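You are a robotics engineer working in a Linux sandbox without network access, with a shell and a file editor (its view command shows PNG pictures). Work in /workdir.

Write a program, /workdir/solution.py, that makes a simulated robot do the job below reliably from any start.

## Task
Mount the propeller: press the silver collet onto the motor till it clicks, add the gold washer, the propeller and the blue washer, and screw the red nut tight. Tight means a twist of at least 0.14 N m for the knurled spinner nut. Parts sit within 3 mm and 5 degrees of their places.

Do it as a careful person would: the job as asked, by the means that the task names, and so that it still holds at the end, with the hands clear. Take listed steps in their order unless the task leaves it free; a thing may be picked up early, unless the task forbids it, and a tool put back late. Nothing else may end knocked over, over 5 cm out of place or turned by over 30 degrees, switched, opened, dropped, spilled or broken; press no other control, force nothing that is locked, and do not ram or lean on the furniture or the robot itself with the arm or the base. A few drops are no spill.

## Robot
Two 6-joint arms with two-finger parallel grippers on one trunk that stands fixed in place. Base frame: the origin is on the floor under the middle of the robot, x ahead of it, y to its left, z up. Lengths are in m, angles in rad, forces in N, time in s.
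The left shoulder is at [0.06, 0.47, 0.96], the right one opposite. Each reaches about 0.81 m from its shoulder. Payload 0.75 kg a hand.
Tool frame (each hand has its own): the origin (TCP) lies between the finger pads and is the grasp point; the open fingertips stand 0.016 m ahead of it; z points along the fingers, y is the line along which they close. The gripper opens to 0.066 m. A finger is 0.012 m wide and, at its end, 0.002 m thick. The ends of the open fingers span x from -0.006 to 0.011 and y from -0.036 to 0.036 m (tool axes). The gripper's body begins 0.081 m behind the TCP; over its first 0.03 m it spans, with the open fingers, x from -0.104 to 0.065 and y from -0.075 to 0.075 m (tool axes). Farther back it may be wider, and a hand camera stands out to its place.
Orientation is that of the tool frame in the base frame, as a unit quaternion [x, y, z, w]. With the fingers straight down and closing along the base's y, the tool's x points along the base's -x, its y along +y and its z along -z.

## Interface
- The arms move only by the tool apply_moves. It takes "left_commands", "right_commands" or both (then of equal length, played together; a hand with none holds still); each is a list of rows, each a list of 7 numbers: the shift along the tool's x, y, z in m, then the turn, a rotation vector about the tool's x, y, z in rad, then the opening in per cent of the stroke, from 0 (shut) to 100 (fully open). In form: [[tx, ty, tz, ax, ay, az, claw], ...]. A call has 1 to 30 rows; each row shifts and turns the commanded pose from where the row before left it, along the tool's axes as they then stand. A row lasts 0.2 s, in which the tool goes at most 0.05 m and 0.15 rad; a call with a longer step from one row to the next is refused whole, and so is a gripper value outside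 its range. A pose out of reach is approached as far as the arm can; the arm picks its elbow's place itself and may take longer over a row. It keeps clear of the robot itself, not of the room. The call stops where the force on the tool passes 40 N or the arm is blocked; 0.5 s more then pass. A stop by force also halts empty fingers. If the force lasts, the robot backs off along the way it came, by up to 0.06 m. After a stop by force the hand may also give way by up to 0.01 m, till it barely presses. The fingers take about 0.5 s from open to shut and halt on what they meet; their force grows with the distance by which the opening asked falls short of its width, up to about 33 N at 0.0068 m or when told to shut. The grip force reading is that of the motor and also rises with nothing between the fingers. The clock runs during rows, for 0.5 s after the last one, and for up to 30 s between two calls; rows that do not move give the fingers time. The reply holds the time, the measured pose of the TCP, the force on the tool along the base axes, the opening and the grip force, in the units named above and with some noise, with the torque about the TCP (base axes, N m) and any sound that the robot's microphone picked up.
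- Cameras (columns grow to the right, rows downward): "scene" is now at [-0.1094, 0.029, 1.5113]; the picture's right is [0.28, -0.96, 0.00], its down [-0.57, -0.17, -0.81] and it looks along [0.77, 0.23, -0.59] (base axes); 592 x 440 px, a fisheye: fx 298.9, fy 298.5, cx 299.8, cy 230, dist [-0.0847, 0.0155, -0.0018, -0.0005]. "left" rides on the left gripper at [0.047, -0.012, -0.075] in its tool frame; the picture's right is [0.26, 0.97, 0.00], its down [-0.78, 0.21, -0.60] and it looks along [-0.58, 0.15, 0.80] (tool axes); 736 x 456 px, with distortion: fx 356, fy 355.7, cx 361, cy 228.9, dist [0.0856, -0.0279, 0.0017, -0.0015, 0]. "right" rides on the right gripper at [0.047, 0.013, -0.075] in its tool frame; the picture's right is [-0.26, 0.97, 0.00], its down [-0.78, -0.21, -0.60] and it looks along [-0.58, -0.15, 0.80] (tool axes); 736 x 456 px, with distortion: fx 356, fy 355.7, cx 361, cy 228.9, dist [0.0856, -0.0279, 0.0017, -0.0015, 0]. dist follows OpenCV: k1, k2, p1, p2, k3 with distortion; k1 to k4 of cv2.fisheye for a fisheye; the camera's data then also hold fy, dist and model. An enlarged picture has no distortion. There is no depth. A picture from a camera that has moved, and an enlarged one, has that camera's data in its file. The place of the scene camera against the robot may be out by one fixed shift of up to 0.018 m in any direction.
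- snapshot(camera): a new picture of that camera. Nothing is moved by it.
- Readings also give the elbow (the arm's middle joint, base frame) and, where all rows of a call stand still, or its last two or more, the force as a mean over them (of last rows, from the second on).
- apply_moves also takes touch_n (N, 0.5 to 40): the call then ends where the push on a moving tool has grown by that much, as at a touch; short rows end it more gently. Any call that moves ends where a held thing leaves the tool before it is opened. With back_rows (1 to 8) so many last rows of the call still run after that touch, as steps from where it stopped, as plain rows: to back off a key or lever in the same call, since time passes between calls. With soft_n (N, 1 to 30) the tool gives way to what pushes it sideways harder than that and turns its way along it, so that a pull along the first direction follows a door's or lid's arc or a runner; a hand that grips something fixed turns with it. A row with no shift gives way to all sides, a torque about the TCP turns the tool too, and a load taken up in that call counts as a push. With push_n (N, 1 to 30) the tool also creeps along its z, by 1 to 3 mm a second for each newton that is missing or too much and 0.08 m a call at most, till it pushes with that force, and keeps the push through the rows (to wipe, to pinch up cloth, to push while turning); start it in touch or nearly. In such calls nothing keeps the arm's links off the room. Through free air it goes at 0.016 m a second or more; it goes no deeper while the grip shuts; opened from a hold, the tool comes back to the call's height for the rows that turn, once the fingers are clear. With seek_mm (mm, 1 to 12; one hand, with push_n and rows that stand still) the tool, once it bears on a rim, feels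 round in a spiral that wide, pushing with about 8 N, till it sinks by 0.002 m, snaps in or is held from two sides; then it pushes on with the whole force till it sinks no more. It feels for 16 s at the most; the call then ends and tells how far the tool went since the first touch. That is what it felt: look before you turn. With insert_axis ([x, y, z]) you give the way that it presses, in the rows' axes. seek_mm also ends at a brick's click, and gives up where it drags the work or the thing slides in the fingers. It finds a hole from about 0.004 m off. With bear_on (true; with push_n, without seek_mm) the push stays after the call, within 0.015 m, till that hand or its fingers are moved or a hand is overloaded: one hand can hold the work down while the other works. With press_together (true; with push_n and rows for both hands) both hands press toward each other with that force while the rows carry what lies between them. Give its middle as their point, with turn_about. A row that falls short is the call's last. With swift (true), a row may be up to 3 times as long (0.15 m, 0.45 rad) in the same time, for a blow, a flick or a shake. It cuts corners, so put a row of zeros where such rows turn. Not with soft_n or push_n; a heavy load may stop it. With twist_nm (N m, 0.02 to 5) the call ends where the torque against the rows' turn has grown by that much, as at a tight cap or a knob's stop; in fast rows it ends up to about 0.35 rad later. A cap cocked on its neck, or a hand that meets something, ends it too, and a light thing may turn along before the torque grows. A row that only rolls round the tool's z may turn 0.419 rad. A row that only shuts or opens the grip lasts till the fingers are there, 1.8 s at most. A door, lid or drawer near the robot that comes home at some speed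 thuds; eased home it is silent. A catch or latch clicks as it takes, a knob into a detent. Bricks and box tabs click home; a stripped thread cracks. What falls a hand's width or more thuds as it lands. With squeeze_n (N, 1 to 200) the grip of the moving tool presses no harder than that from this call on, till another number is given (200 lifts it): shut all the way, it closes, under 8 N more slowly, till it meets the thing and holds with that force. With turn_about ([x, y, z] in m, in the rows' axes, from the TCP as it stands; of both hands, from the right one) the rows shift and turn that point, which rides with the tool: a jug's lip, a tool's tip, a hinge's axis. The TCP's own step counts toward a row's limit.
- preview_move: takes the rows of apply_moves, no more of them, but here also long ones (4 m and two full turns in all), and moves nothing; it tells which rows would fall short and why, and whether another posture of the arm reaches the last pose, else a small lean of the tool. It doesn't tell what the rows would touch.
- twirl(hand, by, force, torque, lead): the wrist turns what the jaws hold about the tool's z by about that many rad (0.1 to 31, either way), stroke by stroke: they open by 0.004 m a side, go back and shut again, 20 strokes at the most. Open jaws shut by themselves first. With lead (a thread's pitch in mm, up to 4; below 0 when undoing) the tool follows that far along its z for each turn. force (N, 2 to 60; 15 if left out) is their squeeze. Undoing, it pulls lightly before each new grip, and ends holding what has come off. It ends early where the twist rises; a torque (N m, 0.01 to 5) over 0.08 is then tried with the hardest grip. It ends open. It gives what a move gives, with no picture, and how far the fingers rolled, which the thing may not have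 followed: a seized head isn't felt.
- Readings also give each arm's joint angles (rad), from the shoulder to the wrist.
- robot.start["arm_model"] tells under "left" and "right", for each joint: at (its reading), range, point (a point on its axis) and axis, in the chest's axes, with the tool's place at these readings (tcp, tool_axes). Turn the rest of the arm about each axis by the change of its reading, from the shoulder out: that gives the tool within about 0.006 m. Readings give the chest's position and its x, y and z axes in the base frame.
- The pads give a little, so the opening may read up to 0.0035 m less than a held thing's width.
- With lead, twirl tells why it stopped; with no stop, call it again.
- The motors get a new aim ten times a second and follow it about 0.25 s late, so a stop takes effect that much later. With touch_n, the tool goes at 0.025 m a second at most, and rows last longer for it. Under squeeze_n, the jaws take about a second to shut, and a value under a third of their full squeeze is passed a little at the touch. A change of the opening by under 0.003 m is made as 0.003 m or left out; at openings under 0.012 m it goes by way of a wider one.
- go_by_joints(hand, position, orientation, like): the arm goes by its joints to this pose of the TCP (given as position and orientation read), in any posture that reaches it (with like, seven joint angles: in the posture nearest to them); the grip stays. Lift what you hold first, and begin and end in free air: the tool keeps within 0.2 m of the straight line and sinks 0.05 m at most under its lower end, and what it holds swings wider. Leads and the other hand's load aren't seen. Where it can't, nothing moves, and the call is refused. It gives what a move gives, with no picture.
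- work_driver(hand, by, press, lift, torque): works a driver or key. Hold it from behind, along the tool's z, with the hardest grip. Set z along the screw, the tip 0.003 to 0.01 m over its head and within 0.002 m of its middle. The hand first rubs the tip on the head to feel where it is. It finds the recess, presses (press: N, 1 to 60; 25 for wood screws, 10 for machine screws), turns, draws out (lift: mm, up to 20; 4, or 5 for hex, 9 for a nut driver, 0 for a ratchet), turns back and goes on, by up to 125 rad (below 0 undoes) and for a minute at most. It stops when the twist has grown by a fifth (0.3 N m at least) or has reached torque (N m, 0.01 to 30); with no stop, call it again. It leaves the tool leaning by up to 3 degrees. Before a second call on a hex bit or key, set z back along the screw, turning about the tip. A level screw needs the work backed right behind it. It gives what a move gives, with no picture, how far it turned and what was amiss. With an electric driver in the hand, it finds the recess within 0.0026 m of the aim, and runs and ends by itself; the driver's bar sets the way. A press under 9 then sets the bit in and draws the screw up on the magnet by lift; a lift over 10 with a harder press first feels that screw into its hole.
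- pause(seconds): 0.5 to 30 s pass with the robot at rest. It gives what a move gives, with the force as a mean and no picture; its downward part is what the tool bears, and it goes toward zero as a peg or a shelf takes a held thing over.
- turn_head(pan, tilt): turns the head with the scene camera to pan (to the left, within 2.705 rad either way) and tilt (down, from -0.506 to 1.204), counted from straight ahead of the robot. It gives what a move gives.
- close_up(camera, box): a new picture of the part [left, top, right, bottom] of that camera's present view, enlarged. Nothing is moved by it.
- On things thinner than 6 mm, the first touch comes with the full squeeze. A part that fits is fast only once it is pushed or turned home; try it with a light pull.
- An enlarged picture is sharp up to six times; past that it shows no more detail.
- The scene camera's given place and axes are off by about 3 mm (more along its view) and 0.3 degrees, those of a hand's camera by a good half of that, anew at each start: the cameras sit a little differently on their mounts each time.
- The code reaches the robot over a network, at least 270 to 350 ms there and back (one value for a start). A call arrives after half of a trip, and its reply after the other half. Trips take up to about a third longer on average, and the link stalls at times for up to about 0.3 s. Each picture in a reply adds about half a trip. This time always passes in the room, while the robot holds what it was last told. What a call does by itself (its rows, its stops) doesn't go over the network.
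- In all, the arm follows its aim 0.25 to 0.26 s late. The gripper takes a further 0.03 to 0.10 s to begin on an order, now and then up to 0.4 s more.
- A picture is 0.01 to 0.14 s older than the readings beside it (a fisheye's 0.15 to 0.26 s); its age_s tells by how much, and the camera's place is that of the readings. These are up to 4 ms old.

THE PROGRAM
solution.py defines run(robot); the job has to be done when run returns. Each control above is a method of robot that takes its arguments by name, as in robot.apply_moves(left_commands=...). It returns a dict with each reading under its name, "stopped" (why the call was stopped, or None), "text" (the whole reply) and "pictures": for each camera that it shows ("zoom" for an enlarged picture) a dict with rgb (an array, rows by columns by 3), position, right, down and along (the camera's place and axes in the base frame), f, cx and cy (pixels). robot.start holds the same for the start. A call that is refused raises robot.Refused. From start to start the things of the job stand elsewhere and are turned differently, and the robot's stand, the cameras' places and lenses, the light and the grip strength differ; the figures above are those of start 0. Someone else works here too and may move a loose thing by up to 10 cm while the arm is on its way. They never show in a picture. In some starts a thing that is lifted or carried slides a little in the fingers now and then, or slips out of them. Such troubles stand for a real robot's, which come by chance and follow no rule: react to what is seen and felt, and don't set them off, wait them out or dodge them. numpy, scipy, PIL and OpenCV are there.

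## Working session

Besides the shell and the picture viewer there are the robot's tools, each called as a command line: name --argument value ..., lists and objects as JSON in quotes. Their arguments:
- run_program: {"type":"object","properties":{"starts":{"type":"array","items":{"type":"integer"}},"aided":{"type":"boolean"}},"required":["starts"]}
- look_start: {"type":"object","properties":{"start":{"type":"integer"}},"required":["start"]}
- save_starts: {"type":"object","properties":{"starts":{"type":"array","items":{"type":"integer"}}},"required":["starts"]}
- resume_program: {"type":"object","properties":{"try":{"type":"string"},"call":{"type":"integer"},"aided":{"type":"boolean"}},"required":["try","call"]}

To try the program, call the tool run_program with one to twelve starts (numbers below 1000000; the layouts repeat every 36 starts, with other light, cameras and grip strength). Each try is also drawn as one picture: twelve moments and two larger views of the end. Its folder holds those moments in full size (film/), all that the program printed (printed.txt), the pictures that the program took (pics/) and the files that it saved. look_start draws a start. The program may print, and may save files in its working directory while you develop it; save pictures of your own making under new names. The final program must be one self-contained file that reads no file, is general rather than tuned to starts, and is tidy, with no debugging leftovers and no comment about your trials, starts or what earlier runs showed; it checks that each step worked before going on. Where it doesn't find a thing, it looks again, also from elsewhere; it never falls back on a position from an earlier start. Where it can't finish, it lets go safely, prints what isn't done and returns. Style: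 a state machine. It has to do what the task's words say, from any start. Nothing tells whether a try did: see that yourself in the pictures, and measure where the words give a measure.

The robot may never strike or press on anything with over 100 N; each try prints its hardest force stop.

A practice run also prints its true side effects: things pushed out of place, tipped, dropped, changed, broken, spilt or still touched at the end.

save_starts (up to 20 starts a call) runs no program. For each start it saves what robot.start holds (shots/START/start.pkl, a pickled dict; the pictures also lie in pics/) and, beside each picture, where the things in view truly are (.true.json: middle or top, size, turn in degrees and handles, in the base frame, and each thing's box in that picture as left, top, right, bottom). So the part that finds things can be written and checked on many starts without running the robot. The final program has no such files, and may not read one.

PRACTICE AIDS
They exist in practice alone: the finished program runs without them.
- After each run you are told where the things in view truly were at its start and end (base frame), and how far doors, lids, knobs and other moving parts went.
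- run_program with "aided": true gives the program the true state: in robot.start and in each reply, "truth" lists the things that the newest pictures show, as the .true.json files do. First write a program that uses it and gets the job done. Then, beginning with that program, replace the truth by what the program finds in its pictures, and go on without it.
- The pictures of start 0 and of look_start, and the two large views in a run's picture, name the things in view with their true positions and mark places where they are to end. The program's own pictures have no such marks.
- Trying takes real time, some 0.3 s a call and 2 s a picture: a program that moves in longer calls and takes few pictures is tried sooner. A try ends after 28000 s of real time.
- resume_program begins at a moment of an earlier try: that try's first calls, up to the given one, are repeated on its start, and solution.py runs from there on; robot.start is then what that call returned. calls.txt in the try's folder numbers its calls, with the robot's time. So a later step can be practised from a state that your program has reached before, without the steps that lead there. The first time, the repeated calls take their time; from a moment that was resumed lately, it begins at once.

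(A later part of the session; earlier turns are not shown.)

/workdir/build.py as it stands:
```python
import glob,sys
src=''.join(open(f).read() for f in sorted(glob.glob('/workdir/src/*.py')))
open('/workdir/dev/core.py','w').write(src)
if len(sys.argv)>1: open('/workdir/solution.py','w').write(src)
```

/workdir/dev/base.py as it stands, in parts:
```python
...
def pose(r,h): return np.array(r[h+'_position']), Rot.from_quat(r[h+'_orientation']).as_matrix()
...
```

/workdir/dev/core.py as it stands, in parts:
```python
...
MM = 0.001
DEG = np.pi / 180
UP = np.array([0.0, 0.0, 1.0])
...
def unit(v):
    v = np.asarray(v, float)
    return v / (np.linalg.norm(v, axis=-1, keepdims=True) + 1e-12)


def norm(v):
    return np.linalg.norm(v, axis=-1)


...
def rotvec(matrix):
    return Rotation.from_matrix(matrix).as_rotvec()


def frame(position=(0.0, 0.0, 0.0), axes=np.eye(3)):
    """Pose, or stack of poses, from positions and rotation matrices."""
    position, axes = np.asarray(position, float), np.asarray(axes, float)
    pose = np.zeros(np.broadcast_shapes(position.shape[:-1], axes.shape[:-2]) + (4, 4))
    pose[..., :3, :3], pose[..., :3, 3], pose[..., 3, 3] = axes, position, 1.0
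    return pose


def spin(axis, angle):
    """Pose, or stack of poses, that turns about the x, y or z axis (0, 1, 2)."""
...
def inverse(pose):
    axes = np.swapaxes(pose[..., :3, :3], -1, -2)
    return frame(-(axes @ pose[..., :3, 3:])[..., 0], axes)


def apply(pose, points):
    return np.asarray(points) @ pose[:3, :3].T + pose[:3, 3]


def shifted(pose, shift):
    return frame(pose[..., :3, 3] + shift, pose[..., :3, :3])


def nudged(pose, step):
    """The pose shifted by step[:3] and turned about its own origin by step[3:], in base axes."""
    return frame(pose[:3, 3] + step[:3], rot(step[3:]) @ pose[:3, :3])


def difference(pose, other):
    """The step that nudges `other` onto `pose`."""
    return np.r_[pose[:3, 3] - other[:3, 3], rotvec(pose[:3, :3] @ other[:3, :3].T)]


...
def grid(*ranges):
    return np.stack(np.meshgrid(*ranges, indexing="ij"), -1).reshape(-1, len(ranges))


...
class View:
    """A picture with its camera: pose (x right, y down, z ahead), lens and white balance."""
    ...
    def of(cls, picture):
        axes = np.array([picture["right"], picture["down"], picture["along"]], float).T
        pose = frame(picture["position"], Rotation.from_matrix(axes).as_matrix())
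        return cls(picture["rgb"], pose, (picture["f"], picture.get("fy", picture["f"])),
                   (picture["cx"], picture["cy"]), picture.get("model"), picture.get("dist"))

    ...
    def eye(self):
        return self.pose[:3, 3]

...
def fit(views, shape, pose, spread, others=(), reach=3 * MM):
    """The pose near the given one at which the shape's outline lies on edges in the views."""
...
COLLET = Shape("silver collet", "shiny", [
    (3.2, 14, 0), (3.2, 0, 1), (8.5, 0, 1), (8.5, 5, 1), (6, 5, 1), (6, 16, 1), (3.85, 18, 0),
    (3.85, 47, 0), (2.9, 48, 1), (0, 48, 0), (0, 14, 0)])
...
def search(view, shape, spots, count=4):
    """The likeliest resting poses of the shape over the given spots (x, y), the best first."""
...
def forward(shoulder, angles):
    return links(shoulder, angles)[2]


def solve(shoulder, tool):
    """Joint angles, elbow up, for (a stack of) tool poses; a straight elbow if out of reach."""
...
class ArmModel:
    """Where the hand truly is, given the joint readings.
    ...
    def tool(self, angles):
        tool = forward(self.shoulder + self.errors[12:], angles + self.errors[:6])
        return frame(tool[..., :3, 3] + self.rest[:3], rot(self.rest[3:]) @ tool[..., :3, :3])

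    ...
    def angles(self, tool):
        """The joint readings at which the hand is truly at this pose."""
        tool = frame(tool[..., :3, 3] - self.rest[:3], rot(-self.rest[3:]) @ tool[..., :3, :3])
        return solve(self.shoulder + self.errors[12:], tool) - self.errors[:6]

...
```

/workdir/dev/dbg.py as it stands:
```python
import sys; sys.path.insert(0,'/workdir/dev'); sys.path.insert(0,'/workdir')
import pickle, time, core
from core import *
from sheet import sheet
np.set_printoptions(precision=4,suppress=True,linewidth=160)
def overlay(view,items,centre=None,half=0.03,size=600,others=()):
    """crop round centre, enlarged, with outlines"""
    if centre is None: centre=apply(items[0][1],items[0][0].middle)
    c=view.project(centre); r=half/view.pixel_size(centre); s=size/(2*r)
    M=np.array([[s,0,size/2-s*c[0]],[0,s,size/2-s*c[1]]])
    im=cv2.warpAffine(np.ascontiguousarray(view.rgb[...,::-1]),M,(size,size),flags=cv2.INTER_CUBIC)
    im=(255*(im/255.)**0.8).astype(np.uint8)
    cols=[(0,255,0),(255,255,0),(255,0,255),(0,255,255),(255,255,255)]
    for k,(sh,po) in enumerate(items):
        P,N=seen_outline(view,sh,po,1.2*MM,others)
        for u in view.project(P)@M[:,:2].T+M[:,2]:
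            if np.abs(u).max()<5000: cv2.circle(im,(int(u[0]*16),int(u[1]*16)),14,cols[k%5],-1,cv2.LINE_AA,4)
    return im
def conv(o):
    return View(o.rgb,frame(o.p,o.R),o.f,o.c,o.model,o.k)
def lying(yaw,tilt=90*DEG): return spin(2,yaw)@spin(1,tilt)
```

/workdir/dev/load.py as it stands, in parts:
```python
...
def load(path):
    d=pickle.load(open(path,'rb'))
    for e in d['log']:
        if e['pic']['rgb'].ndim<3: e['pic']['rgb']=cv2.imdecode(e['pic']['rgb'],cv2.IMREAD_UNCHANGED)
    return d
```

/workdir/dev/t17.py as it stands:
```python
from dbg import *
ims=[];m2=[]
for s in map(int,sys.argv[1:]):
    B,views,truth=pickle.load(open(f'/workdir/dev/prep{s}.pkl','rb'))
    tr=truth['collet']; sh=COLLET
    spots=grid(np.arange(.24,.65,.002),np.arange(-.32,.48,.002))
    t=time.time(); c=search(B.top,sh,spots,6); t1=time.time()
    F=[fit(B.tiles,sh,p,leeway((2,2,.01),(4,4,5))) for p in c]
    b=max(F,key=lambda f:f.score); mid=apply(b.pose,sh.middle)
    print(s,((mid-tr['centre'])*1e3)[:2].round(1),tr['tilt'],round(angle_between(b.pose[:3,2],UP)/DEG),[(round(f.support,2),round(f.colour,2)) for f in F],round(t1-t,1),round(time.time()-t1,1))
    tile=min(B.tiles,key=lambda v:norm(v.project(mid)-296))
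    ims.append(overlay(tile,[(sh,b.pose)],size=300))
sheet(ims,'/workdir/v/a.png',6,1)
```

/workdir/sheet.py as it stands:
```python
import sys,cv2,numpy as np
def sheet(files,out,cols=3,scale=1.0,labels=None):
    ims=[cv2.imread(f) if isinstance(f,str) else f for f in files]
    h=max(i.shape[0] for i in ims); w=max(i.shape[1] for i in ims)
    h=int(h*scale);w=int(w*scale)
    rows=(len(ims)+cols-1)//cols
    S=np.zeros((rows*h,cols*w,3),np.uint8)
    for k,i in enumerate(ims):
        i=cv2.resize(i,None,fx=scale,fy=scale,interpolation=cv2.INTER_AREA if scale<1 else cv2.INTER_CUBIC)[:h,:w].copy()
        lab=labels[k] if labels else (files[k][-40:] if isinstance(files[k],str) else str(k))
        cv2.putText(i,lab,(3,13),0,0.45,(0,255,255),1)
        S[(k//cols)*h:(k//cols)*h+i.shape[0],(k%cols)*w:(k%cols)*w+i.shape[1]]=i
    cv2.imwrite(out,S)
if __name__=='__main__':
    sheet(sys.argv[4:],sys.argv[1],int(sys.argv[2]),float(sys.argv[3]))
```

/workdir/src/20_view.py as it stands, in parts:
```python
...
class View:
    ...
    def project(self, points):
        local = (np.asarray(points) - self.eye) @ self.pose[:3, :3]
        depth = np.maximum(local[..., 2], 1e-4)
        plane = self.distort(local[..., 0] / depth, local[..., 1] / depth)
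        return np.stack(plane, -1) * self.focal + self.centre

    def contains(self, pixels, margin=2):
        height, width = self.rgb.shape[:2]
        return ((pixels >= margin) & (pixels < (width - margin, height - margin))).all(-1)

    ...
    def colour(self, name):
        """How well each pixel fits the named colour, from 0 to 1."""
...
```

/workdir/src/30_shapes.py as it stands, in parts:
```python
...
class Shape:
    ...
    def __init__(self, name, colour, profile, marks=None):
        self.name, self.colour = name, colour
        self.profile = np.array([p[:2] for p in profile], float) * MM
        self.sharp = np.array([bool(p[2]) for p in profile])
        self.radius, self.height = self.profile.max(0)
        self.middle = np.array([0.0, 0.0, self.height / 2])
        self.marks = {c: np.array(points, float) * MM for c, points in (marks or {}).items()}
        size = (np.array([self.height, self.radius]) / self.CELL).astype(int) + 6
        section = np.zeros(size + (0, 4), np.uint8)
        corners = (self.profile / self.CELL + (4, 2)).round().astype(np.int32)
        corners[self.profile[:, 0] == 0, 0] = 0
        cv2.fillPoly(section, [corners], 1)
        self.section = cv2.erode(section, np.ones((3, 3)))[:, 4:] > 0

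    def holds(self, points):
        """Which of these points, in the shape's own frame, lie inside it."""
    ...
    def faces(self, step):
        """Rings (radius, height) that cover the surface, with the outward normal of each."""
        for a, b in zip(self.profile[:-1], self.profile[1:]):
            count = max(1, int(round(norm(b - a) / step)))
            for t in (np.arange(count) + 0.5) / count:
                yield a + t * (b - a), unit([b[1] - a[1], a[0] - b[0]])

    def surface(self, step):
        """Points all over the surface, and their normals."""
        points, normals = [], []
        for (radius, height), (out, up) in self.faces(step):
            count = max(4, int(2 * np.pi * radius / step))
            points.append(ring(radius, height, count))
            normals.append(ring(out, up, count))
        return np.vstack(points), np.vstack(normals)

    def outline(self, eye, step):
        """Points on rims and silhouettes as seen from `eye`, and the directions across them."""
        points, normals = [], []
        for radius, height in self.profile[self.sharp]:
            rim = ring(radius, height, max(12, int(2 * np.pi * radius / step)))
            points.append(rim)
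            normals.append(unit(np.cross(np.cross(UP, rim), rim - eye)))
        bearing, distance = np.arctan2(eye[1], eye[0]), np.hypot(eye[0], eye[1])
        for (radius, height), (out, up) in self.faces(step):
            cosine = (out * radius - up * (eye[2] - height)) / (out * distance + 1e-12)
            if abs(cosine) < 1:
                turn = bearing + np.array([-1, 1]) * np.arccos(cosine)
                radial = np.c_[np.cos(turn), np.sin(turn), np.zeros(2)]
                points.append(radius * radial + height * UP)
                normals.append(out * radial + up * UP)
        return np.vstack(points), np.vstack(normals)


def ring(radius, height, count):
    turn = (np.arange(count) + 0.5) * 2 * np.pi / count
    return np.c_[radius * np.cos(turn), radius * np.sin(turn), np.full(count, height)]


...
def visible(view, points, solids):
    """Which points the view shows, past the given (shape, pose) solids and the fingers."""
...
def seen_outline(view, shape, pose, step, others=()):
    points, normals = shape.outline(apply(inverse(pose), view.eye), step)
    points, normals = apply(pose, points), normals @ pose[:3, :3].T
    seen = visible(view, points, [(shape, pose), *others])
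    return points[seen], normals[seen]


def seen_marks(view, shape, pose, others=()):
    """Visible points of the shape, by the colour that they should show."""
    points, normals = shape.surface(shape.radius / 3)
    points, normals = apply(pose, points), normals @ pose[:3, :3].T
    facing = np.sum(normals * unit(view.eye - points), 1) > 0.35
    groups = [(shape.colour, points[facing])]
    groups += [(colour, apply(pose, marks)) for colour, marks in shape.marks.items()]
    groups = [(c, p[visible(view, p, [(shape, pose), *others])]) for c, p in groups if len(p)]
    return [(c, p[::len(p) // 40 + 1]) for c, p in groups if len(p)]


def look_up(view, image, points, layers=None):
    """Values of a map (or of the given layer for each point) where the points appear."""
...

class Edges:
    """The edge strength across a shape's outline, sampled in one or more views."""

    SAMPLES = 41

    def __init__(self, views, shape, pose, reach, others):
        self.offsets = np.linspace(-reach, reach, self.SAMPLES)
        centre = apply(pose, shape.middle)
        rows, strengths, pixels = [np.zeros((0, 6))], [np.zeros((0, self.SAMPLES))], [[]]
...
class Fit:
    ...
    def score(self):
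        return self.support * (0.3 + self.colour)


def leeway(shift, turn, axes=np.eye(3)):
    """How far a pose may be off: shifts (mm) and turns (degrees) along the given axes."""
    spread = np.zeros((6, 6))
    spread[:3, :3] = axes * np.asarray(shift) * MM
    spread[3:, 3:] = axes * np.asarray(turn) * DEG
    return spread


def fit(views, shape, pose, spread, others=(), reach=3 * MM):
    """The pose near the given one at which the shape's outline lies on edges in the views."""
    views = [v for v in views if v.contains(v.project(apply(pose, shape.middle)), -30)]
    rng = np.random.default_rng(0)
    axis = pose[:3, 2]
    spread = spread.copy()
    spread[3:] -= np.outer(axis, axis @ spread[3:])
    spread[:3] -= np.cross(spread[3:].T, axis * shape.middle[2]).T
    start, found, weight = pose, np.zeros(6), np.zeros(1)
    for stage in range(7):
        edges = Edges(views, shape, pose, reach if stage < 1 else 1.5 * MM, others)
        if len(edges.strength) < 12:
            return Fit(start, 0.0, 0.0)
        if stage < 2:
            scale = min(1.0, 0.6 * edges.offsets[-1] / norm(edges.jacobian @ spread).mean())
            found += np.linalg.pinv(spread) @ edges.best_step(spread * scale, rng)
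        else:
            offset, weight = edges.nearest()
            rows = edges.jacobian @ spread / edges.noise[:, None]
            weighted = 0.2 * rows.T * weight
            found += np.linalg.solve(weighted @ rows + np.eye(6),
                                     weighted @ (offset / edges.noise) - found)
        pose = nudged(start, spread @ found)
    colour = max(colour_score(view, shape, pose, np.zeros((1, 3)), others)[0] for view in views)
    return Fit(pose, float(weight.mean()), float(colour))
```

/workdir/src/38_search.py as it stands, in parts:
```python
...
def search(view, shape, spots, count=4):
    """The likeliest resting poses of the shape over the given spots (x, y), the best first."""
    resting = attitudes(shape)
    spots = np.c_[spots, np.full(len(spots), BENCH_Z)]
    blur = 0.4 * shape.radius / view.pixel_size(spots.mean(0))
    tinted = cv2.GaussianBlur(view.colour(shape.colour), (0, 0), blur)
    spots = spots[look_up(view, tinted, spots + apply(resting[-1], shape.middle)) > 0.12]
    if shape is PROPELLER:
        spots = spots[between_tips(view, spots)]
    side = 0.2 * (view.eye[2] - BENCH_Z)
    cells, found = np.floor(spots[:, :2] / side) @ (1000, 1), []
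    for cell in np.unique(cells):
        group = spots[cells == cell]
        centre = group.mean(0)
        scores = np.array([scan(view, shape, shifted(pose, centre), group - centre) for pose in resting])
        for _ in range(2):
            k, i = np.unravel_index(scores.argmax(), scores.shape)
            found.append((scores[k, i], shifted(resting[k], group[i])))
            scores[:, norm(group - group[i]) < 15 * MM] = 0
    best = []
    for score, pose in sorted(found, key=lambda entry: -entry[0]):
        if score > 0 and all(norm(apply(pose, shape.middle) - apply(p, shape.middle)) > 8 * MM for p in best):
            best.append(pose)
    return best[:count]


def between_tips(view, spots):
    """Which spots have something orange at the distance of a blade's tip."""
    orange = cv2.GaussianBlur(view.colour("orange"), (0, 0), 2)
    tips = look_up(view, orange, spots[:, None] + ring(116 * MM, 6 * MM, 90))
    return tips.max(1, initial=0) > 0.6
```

View /workdir/v/a.png

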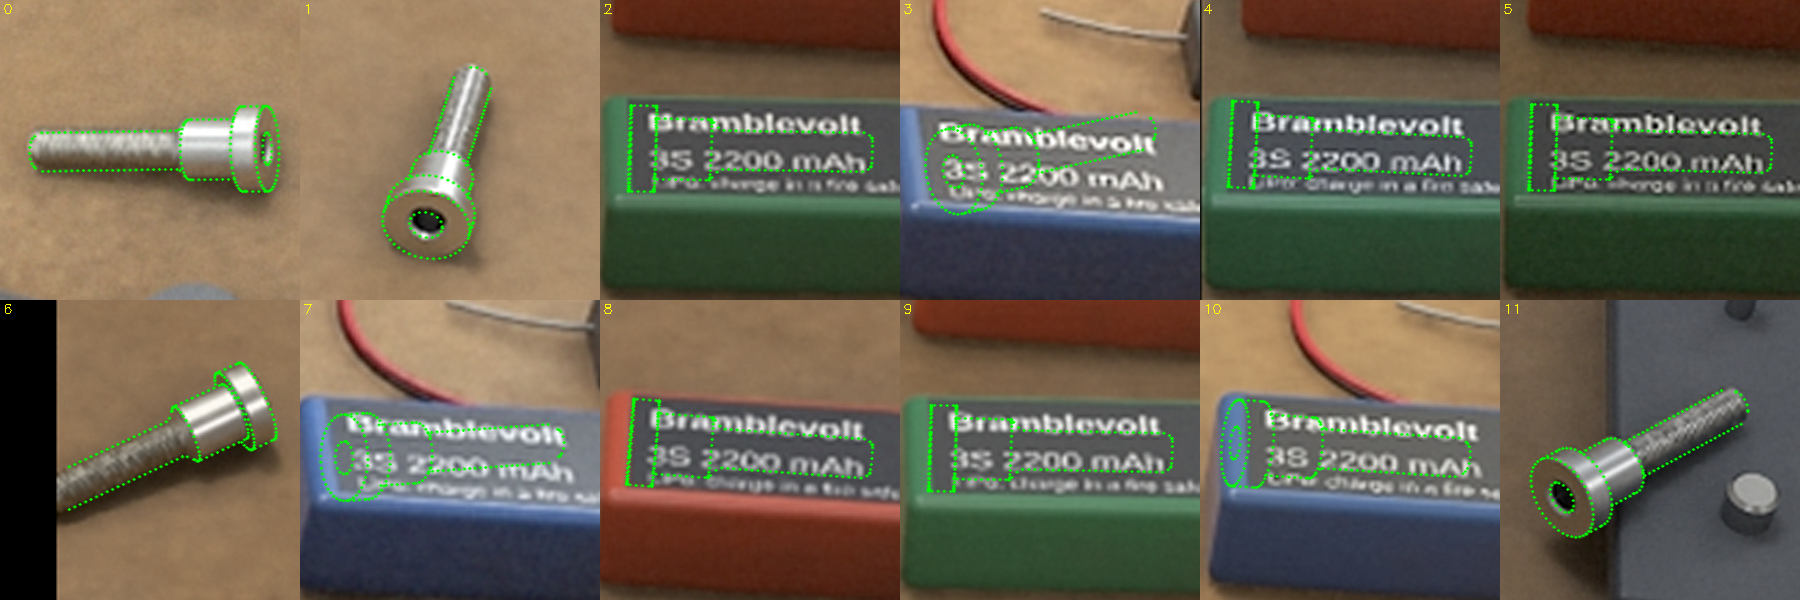

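```bash
cd /workdir; python3 - <<'E'
s=open('src/30_shapes.py').read()
a=s.index('def seen_marks'); b=s.index('class Edges:')
s=s[:a]+'''def look_up(view, image, points, shifts, layers=0):
    """Values of a map (in the given layers) at the points, for each shift of the points."""
    height, width = image.shape[-2:]
    axes = view.pose[:3, :3] * (*view.focal, 1)
    own, moves = np.float32((points - view.eye) @ axes), np.float32(shifts @ axes)
    x, y, depth = (own[:, k] + moves[:, k, None] for k in range(3))
    column = np.clip(x / depth + np.float32(view.centre[0] + 0.5), 0, width - 1).astype(np.int32)
    row = np.clip(y / depth + np.float32(view.centre[1] + 0.5), 0, height - 1).astype(np.int32)
    return image.ravel()[(layers * height + row) * width + column]


def halo(view, shape, pose):
    """Points that appear a little outside the shape's silhouette."""
    middle = apply(pose, shape.middle)
    ray = unit(middle - view.eye)
    side = unit(np.cross(ray, view.pose[:3, 1]))
    plane = np.array([side, np.cross(ray, side)])
    flat = (apply(pose, shape.skin[0]) - middle) @ plane.T
    directions = ring(1, 0, 24)[:, :2]
    outermost = flat[np.argmax(directions @ flat.T, 1)]
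    hull = outermost + 5.5 * MM * directions
    return middle + np.vstack([hull, *(hull + t * (np.roll(hull, 1, 0) - hull) for t in (0.33, 0.67))]) @ plane


def colour_score(view, shape, pose, shifts, others=()):
    """How much the shape's visible parts show their colours and its surroundings do not."""
    points, normals = apply(pose, shape.skin[0]), shape.skin[1] @ pose[:3, :3].T
    facing = points[np.sum(normals * unit(view.eye - points), 1) > 0.35]
    groups = [(shape.colour, facing[::len(facing) // 40 + 1])]
    groups += [(colour, apply(pose, marks)) for colour, marks in shape.marks.items()]
    groups = [(c, p[visible(view, p, [(shape, pose), *others])]) for c, p in groups]
    scores = [look_up(view, view.colour(c), p, shifts).mean(1) for c, p in groups if len(p)]
    if not scores:
        return np.zeros(len(shifts))
    outside = look_up(view, view.colour(shape.colour), halo(view, shape, pose)[::2], shifts).mean(1)
    return np.mean(scores, 0) * (1 - outside)


def scan(view, shape, pose, shifts, others=()):
    """How well the view agrees with the shape at this pose moved by each of the shifts."""
    points, normals = seen_outline(view, shape, pose, 3 * MM, others)
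    if len(points) < 8:
        return np.zeros(len(shifts))
    across = view.project(points + MM * normals) - view.project(points)
    layers = np.rint(np.arctan2(across[:, 1], across[:, 0]) * 8 / np.pi).astype(np.int32) % 8
    edges = look_up(view, view.edges(), points, shifts, layers).mean(1)
    return edges * (0.2 + colour_score(view, shape, pose, shifts, others))


'''+s[b:]
s=s.replace("return self.support * (0.3 + self.colour)","return self.support * (0.2 + self.colour)")
s=s.replace('''        self.section = cv2.erode(section, np.ones((3, 3)))[:, 4:] > 0
''','''        self.section = cv2.erode(section, np.ones((3, 3)))[:, 4:] > 0
        self.skin = self.surface(max(self.radius / 3.5, 2.5 * MM))
''')
s=s.replace('''        for a, b in zip(self.profile[:-1], self.profile[1:]):
            count = max(1, int(round(norm(b - a) / step)))
            for t in (np.arange(count) + 0.5) / count:
                yield a + t * (b - a), unit([b[1] - a[1], a[0] - b[0]])
''','''        starts, runs = self.profile[:-1], np.diff(self.profile, axis=0)
        counts = np.maximum(1, np.rint(norm(runs) / step)).astype(int)
        face = np.repeat(np.arange(len(runs)), counts)
        share = (np.arange(len(face)) - (np.cumsum(counts) - counts)[face] + 0.5) / counts[face]
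        return starts[face] + share[:, None] * runs[face], unit(runs[:, ::-1] * (1, -1))[face]
''')
s=s.replace("for (radius, height), (out, up) in self.faces(step):\n            count","for (radius, height), (out, up) in zip(*self.faces(step)):\n            count")
a=s.index("        bearing, distance = np.arctan2(eye[1]"); b=s.index("        return np.vstack(points), np.vstack(normals)\n\n\ndef ring")
s=s[:a]+'''        (radius, height), (out, up) = (columns.T for columns in self.faces(step))
        cosine = (out * radius - up * (eye[2] - height)) / (out * norm(eye[:2]) + 1e-12)
        grazed = np.abs(cosine) < 1
        for side in (-1, 1):
            turn = np.arctan2(eye[1], eye[0]) + side * np.arccos(np.clip(cosine, -1, 1))
            points.append(np.c_[radius * np.cos(turn), radius * np.sin(turn), height][grazed])
            normals.append(np.c_[out * np.cos(turn), out * np.sin(turn), up][grazed])
'''+s[b:]
s=s.replace("normals.append(unit(np.cross(np.cross(UP, rim), rim - eye)))","normals.append(unit(rim * (1, 1, 0) * (height - eye[2]) - np.outer((rim - eye)[:, :2] * rim[:, :2] @ (1, 1), UP)))")
open('src/30_shapes.py','w').write(s)
s=open('src/38_search.py').read()
s=s.replace("look_up(view, tinted, spots + apply(resting[-1], shape.middle)) > 0.12","look_up(view, tinted, apply(resting[-1], [shape.middle]), spots)[:, 0] > 0.15")
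s=s.replace("look_up(view, orange, spots[:, None] + ring(116 * MM, 6 * MM, 90))","look_up(view, orange, ring(116 * MM, 6 * MM, 90), spots)")
open('src/38_search.py','w').write(s)
E
python3 build.py; cd dev;python3 t17.py 0 1 2 3 4 5 6 7 8 9 10 11 | sed 's/np.float64//g'
```

```text
0 [-8.9  3.9] 96 96 [(0.55, 0.84), (0.45, 0.57), (0.53, 0.52), (0.54, 0.24), (0.52, 0.49), (0.43, 0.43)] 3.5 0.9
1 [-1.6 -0.5] 96 95 [(0.45, 0.7), (0.57, 0.69), (0.53, 0.65), (0.53, 0.34), (0.34, 0.57), (0.45, 0.19)] 3.5 0.8
2 [332.5 -49.7] 96 93 [(0.52, 0.72), (0.51, 0.55), (0.66, 0.42), (0.5, 0.48), (0.5, 0.38), (0.57, 0.28)] 3.9 0.8
3 [-7.  -3.1] 96 96 [(0.6, 0.78), (0.55, 0.59), (0.58, 0.52), (0.55, 0.46), (0.55, 0.3), (0.53, 0.62)] 3.8 1.1
4 [-3.5 -2.9] 96 98 [(0.7, 0.41), (0.57, 0.92), (0.52, 0.9), (0.53, 0.57), (0.54, 0.45), (0.53, 0.64)] 3.6 1.0
5 [0.3 3.3] 96 95 [(0.65, 0.57), (0.62, 0.69), (0.55, 0.58), (0.51, 0.73), (0.54, 0.62), (0.45, 0.6)] 3.6 0.7
6 [-4.   0.3] 96 100 [(0.51, 0.79), (0.43, 0.39), (0.54, 0.71), (0.36, 0.49), (0.57, 0.34), (0.41, 0.61)] 3.4 1.0
7 [4.6 1.6] 103 102 [(0.45, 0.61), (0.6, 0.58), (0.59, 0.41), (0.69, 0.66), (0.52, 0.58), (0.42, 0.4)] 3.6 0.8
8 [ 3.8 -0.3] 96 96 [(0.49, 0.67), (0.54, 0.74), (0.62, 0.79), (0.51, 0.49), (0.53, 0.57), (0.52, 0.18)] 3.4 0.5
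9 [ 145.9 -101.8] 107 92 [(0.52, 0.72), (0.48, 0.5), (0.46, 0.6), (0.55, 0.51), (0.64, 0.53), (0.49, 0.36)] 3.3 1.0
10 [200.5  22.4] 96 93 [(0.57, 0.69), (0.53, 0.46), (0.55, 0.55), (0.5, 0.62), (0.44, 0.5), (0.49, 0.57)] 3.4 0.6
11 [14.6 -5.4] 94 93 [(0.68, 0.65), (0.45, 0.52), (0.57, 0.34), (0.44, 0.53), (0.51, 0.27), (0.4, 0.67)] 3.9 1.2
```

```bash
cd /workdir/dev; cat > t18.py <<'E'
from dbg import *
def sup2(views,sh,pose):
    views=[v for v in views if v.contains(v.project(apply(pose,sh.middle)),-30)]
    e=Edges(views,sh,pose,3*MM,()); s=e.strength
    return s[:,19:22].max(1).mean()-s.mean(), s[:,19:22].max(1).mean()/s.mean()
for s in map(int,sys.argv[1:]):
    B,views,truth=pickle.load(open(f'/workdir/dev/prep{s}.pkl','rb'))
    tr=truth['collet']; sh=COLLET
    spots=grid(np.arange(.24,.65,.002),np.arange(-.32,.48,.002))
    c=search(B.top,sh,spots,8)
    F=[fit(B.tiles,sh,p,leeway((2,2,.01),(4,4,5))) for p in c]
    out=[]
    for f in F:
        a,b=sup2(B.tiles,sh,f.pose); ok=norm((apply(f.pose,sh.middle)-tr['centre'])[:2])<0.017
        out.append(f"{'*' if ok else ''}{f.support:.2f}/{a:.2f}/{f.colour:.2f}")
    print(s,' '.join(out))
E
python3 t18.py 0 1 2 3 4 5 6 7 8 9 10 11
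```

```text
0 *0.55/0.18/0.84 0.45/0.18/0.57 0.53/0.10/0.52 0.54/0.10/0.24 0.52/0.10/0.49 0.43/0.14/0.43 0.40/0.10/0.60 0.31/0.10/0.47
1 0.45/0.11/0.70 *0.57/0.17/0.69 0.53/0.13/0.65 0.53/0.10/0.34 0.34/0.11/0.57 0.45/0.09/0.19 0.37/0.15/0.53 0.42/0.17/0.50
2 0.52/0.14/0.72 0.51/0.12/0.55 *0.66/0.22/0.42 0.50/0.17/0.48 0.50/0.09/0.38 0.57/0.11/0.28 0.47/0.10/0.57 0.36/0.14/0.86
3 *0.60/0.17/0.78 0.55/0.12/0.59 0.58/0.13/0.52 0.55/0.14/0.46 0.55/0.11/0.30 0.53/0.10/0.62 0.53/0.09/0.33 0.47/0.14/0.59
4 0.70/0.22/0.41 *0.57/0.18/0.92 0.52/0.12/0.90 0.53/0.08/0.57 0.54/0.10/0.45 0.53/0.09/0.64 0.62/0.11/0.55 0.53/0.10/0.41
5 0.65/0.18/0.57 *0.62/0.15/0.69 0.55/0.10/0.58 0.51/0.10/0.73 0.54/0.07/0.62 0.45/0.14/0.60 0.60/0.11/0.53 0.60/0.10/0.47
6 *0.51/0.16/0.79 0.43/0.14/0.39 0.54/0.13/0.71 0.36/0.09/0.49 0.57/0.10/0.34 0.41/0.11/0.61 0.39/0.08/0.64 0.31/0.11/0.38
7 *0.45/0.12/0.61 0.60/0.12/0.58 0.59/0.10/0.41 *0.69/0.24/0.66 0.52/0.09/0.58 0.42/0.12/0.40 0.38/0.12/0.80 0.56/0.10/0.41
8 0.49/0.10/0.67 0.54/0.14/0.74 *0.62/0.21/0.79 0.51/0.09/0.49 0.53/0.10/0.57 0.52/0.12/0.18 0.47/0.13/0.60 0.52/0.13/0.60
9 0.52/0.15/0.72 0.48/0.18/0.50 0.46/0.11/0.60 0.55/0.13/0.51 *0.64/0.24/0.53 0.49/0.10/0.36 0.43/0.15/0.69 0.31/0.13/0.59
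10 0.57/0.13/0.69 0.53/0.13/0.46 0.55/0.12/0.55 0.50/0.08/0.62 *0.44/0.11/0.50 0.49/0.12/0.57 0.57/0.10/0.48 0.47/0.12/0.32
11 *0.68/0.23/0.65 0.45/0.15/0.52 0.57/0.13/0.34 0.44/0.17/0.53 0.51/0.10/0.27 0.40/0.13/0.67 0.32/0.10/0.56 0.36/0.07/0.42
```

```bash
cd /workdir; python3 - <<'E'
s=open('src/30_shapes.py').read()
s=s.replace('''    start, found, weight = pose, np.zeros(6), np.zeros(1)
''','''    start, found = pose, np.zeros(6)
''')
s=s.replace('''    colour = max(colour_score(view, shape, pose, np.zeros((1, 3)), others)[0] for view in views)
    return Fit(pose, float(weight.mean()), float(colour))''','''    return judge(views, shape, pose, others)


def judge(views, shape, pose, others=()):
    """How well the views bear out the shape at this very pose."""
    strength = Edges(views, shape, pose, 3 * MM, others).strength
    if len(strength) < 12:
        return Fit(pose, 0.0, 0.0)
    middle = Edges.SAMPLES // 2
    support = strength[:, middle - 1:middle + 2].max(1).mean() - strength.mean()
    colour = max(colour_score(view, shape, pose, np.zeros((1, 3)), others)[0] for view in views)
    return Fit(pose, float(support), float(colour))''')
open('src/30_shapes.py','w').write(s)
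E
cat > src/55_arm.py <<'E'


# ---------------------------------------------------------------- moving an arm

FULL_OPENING = 66 * MM
FRICTION_LAG = np.array([0.3, 0.85, 0.4, 0.35, 0.35, 0.3]) * DEG


class Arm:
    """One arm: its readings, the pose that it is commanded to, and its moves.

    A soft joint rests short of its command by its sag under gravity plus a friction lag
    against the way it came.  Moves add both to the command.
    """

    def __init__(self, robot, side):
        self.robot, self.side = robot, side
        start = robot.start
        self.outward = 1 if side == "left" else -1
        self.shoulder = np.array(start["chest position"]) + (0.06, 0.47 * self.outward, 0.0)
        mount = inverse(self.read_pose(start)) @ View.of(start["pictures"][side]).pose
        self.model = ArmModel(self.shoulder, mount)
        self.note(start)
        self.aim, self.aim_known = self.angles.copy(), False
        self.sag = np.array([0, -0.3, 0, 0, 0, 0]) * DEG
        self.claw = 100.0

    def read_pose(self, reply):
        return frame(reply[self.side + "_position"],
                     Rotation.from_quat(reply[self.side + "_orientation"]).as_matrix())

    def note(self, reply):
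        self.reply = reply
        self.angles = solve(self.shoulder, self.read_pose(reply))
        self.width = reply[self.side + "_gripper_width"]
        self.torque = np.array(reply[self.side + "_wrist_torque"])
        self.force = np.array(reply.get(self.side + "_mean force") or reply[self.side + "_ft_force"])

    @property
    def pose(self):
        return self.model.tool(self.angles)

    def play(self, aims, **options):
        """Command the joints through these angles, one row each; tells why it stopped, if so."""
        for first in range(0, len(aims), 30):
            chunk = np.vstack([self.aim, aims[first:first + 30]])
            poses = forward(self.shoulder, chunk)
            steps = inverse(poses[:-1]) @ poses[1:]
            rows = np.c_[steps[:, :3, 3], rotvec(steps[:, :3, :3]), np.full(len(steps), self.claw)]
            self.note(self.robot.apply_moves(**{self.side + "_commands": rows.tolist()}, **options))
            self.aim = chunk[-1]
            if self.reply["stopped"]:
                self.aim, self.aim_known = self.angles + self.sag, False
                return self.reply["stopped"]
        return None

    def command(self, angles):
        """Set the commanded pose outright, which ends any doubt about where it is."""
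        pose = forward(self.shoulder, angles)
        self.note(self.robot.go_by_joints(hand=self.side, position=pose[:3, 3].tolist(),
                                          orientation=Rotation.from_matrix(pose[:3, :3]).as_quat().tolist()))
        self.aim, self.aim_known = np.array(angles), True

    def rows_for(self, start, end, speed):
        """How many rows a move in joint space needs at this share of the top speed."""
        poses = forward(self.shoulder, np.linspace(start, end, 13))
        steps = inverse(poses[:-1]) @ poses[1:]
        need = max(norm(steps[:, :3, 3]).max() / 0.05, norm(rotvec(steps[:, :3, :3])).max() / 0.15)
        return max(1, int(np.ceil(12 * need / speed)))

    def follow(self, path, dwell=2, free=True, **options):
        """Take the joints through the angles of the path, making up for sag and friction."""
        path = np.vstack([self.angles, path])
        steps = np.diff(path, axis=0)
        way = np.sign(steps) * (np.abs(steps).sum(0) > 0.03 * DEG)
        lag = self.sag + way * FRICTION_LAG
        aims = np.vstack([path[0] + lag[0], path[1:] + lag, *[path[-1] + lag[-1]] * dwell])
        stopped = self.play(aims, **options)
        if free and not stopped:
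            moved = (self.angles - path[0]) * way[-1] > 0.1 * DEG
            self.sag += np.where(moved | (way[-1] * (path[-1] - self.angles) > 0), path[-1] - self.angles, 0)
            self.sag = np.clip(self.sag, -1.5 * DEG, 1.5 * DEG)
        return stopped

    def travel(self, waypoints):
        """Go briskly through the waypoints, straight in joint space."""
        if not self.aim_known:
            self.command(self.angles + self.sag)
        path = []
        for start, end in zip([self.angles, *waypoints], waypoints):
            count = self.rows_for(start, end, 0.5) + 1
            t = np.arange(1, count + 1) / count
            share = t - 0.5 * np.sin(2 * np.pi * t) / (2 * np.pi)
            path.extend(start + share[:, None] * (end - start))
        return self.follow(path)

    def line(self, target, step):
        """Joint angles along the straight line to the target pose."""
        start = self.pose
        change = difference(target, start)
        count = max(1, int(np.ceil(max(norm(change[:3]) / step, norm(change[3:]) / 0.06))))
        return self.model.angles(np.array([nudged(start, change * k / count) for k in range(1, count + 1)]))

    def glide(self, target, step=6 * MM, **options):
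        return self.follow(self.line(target, step), **options)

    def grip(self, opening, dwell=4, **options):
        self.claw = float(np.clip(100 * opening / FULL_OPENING, 0, 100))
        return self.play(np.tile(self.aim, (dwell, 1)), **options)
E
python3 build.py
cat > dev/wrap.py <<'E'
"""logging proxy round the robot"""
import pickle,cv2,numpy as np,contextlib,sys,os,traceback,time
class Proxy:
    def __init__(s,robot):
        s._r=robot; s.Refused=robot.Refused; s.start=robot.start; s._f=open('calls.pkl','wb'); s.n=0; s._put('start',{},robot.start); s.last=robot.start; s.clock=0
    def _put(s,name,kw,r):
        r=dict(r)
        if r.get('pictures'): r['pictures']={k:dict(p,rgb=cv2.imencode('.png',p['rgb'])[1]) for k,p in r['pictures'].items()}
        pickle.dump((name,kw,r),s._f); s._f.flush()
    def __getattr__(s,name):
        def call(**kw):
            s.n+=1
            try: r=getattr(s._r,name)(**kw)
            except s.Refused as e: s._put(name,kw,{'refused':str(e)}); print('REFUSED',name,e); raise
            s._put(name,kw,r); s.last=r; s.clock=r.get('clock',s.clock)
            if r.get('stopped'): print(f'   [{s.n}] STOP',r['stopped'])
            return r
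        return call
def calls(path):
    f=open(path,'rb')
    while True:
        try: name,kw,r=pickle.load(f)
        except EOFError: return
        for p in (r.get('pictures') or {}).values(): p['rgb']=cv2.imdecode(p['rgb'],cv2.IMREAD_UNCHANGED)
        yield name,kw,r
def launch(robot,main):
    cv2.setNumThreads(1)
    with open('out.txt','w',buffering=1) as f, contextlib.redirect_stdout(f):
        try: main(Proxy(robot))
        except Exception: traceback.print_exc(file=f); raise
E
cat > solution.py <<'E'
import os; os.environ['OMP_NUM_THREADS']=os.environ['OPENBLAS_NUM_THREADS']='1'
import sys; sys.path.insert(0,'/workdir/dev')
from core import *
import wrap as W
def main(robot):
    np.set_printoptions(precision=2,suppress=True,linewidth=170)
    a=Arm(robot,'left'); rng=np.random.default_rng(1)
    for p,az,beta in(((0.48,0.08,1.02),-0.2,-45),((0.44,0.10,1.02),-0.7,22)):
        T=frame(p)@spin(2,az+(np.pi if beta<0 else 0))@spin(1,np.pi-beta*DEG)
        q=a.model.angles(T); print('q',q); a.travel([q])
        print('arrive',(a.angles-q)/DEG,'lag',(a.aim-a.angles)/DEG)
        for size in(8,3,1.5,1,0.6,3,8,1):
            Tt=shifted(T,rng.standard_normal(3)*size*MM*0.7); qt=a.model.angles(Tt)
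            print('size',size)
            for it in range(3):
                q0=a.angles.copy(); a.glide(Tt,step=3*MM)
                print('   want',(qt-q0)/DEG,'err',(a.angles-qt)/DEG,'lag',(a.aim-a.angles)/DEG,'mm',difference(a.pose,Tt)[:3]*1e3)
            q0=a.angles.copy(); a.note(robot.pause(seconds=3)); print('   creep',(a.angles-q0)/DEG,difference(a.pose,Tt)[:3]*1e3)
            T=Tt
def run(robot): W.launch(robot,main)
E
```

```text
(no output)
```

run_program --starts '[0]' --aided true

```text
start 0: the program ran to its end; ended at 174 s after 69 calls; force stops 0; side effects: none; picture: runs/009_start0/film.png
truly, at the start (base frame, m): drive washer middle [0.502, 0.175, 0.867], turned 157.0 degrees; propeller middle [0.403, 0.21, 0.866], turned -94.0 degrees; prop washer middle [0.416, -0.102, 0.881], turned -70.0 degrees; collet middle [0.455, 0.23, 0.866], turned 167.0 degrees; knurled spinner nut middle [0.458, -0.183, 0.875], turned -91.0 degrees; peg block middle [0.432, -0.067, 0.872], turned -70.0 degrees
truly, at the end (base frame, m): drive washer middle [0.502, 0.175, 0.867], turned 157.0 degrees; propeller middle [0.403, 0.21, 0.866], turned -94.0 degrees; prop washer middle [0.416, -0.102, 0.881], turned -70.0 degrees; collet middle [0.455, 0.23, 0.866], turned 167.0 degrees; knurled spinner nut middle [0.458, -0.183, 0.875], turned -91.0 degrees; peg block middle [0.432, -0.067, 0.872], turned -70.0 degrees; multimeter lead middle [0.665, 0.147, 0.868]; flight battery middle [0.69, 0.0, 0.876], turned -86.0 degrees; multimeter plug middle [0.723, 0.09, 0.864], turned 21.0 degrees; spare wing rib middle [0.65, 0.305, 0.862], turned -87.0 degrees; flight battery middle [0.765, 0.0, 0.876], turned -90.0 degrees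; multimeter dial middle [0.796, 0.17, 0.902], turned to -50.0 degrees (shut -50.0, open 50.0); multimeter middle [0.81, 0.17, 0.882], turned -90.0 degrees; sanding block middle [0.778, 0.305, 0.875], turned -88.0 degrees; charge lead plug middle [0.814, -0.04, 0.864], turned -37.0 degrees
truly, parts that move: multimeter dial turns from -50 (shut) to 50 (open) degrees: -50 at the start, -50 to -50 on the way, -50 at the end
```

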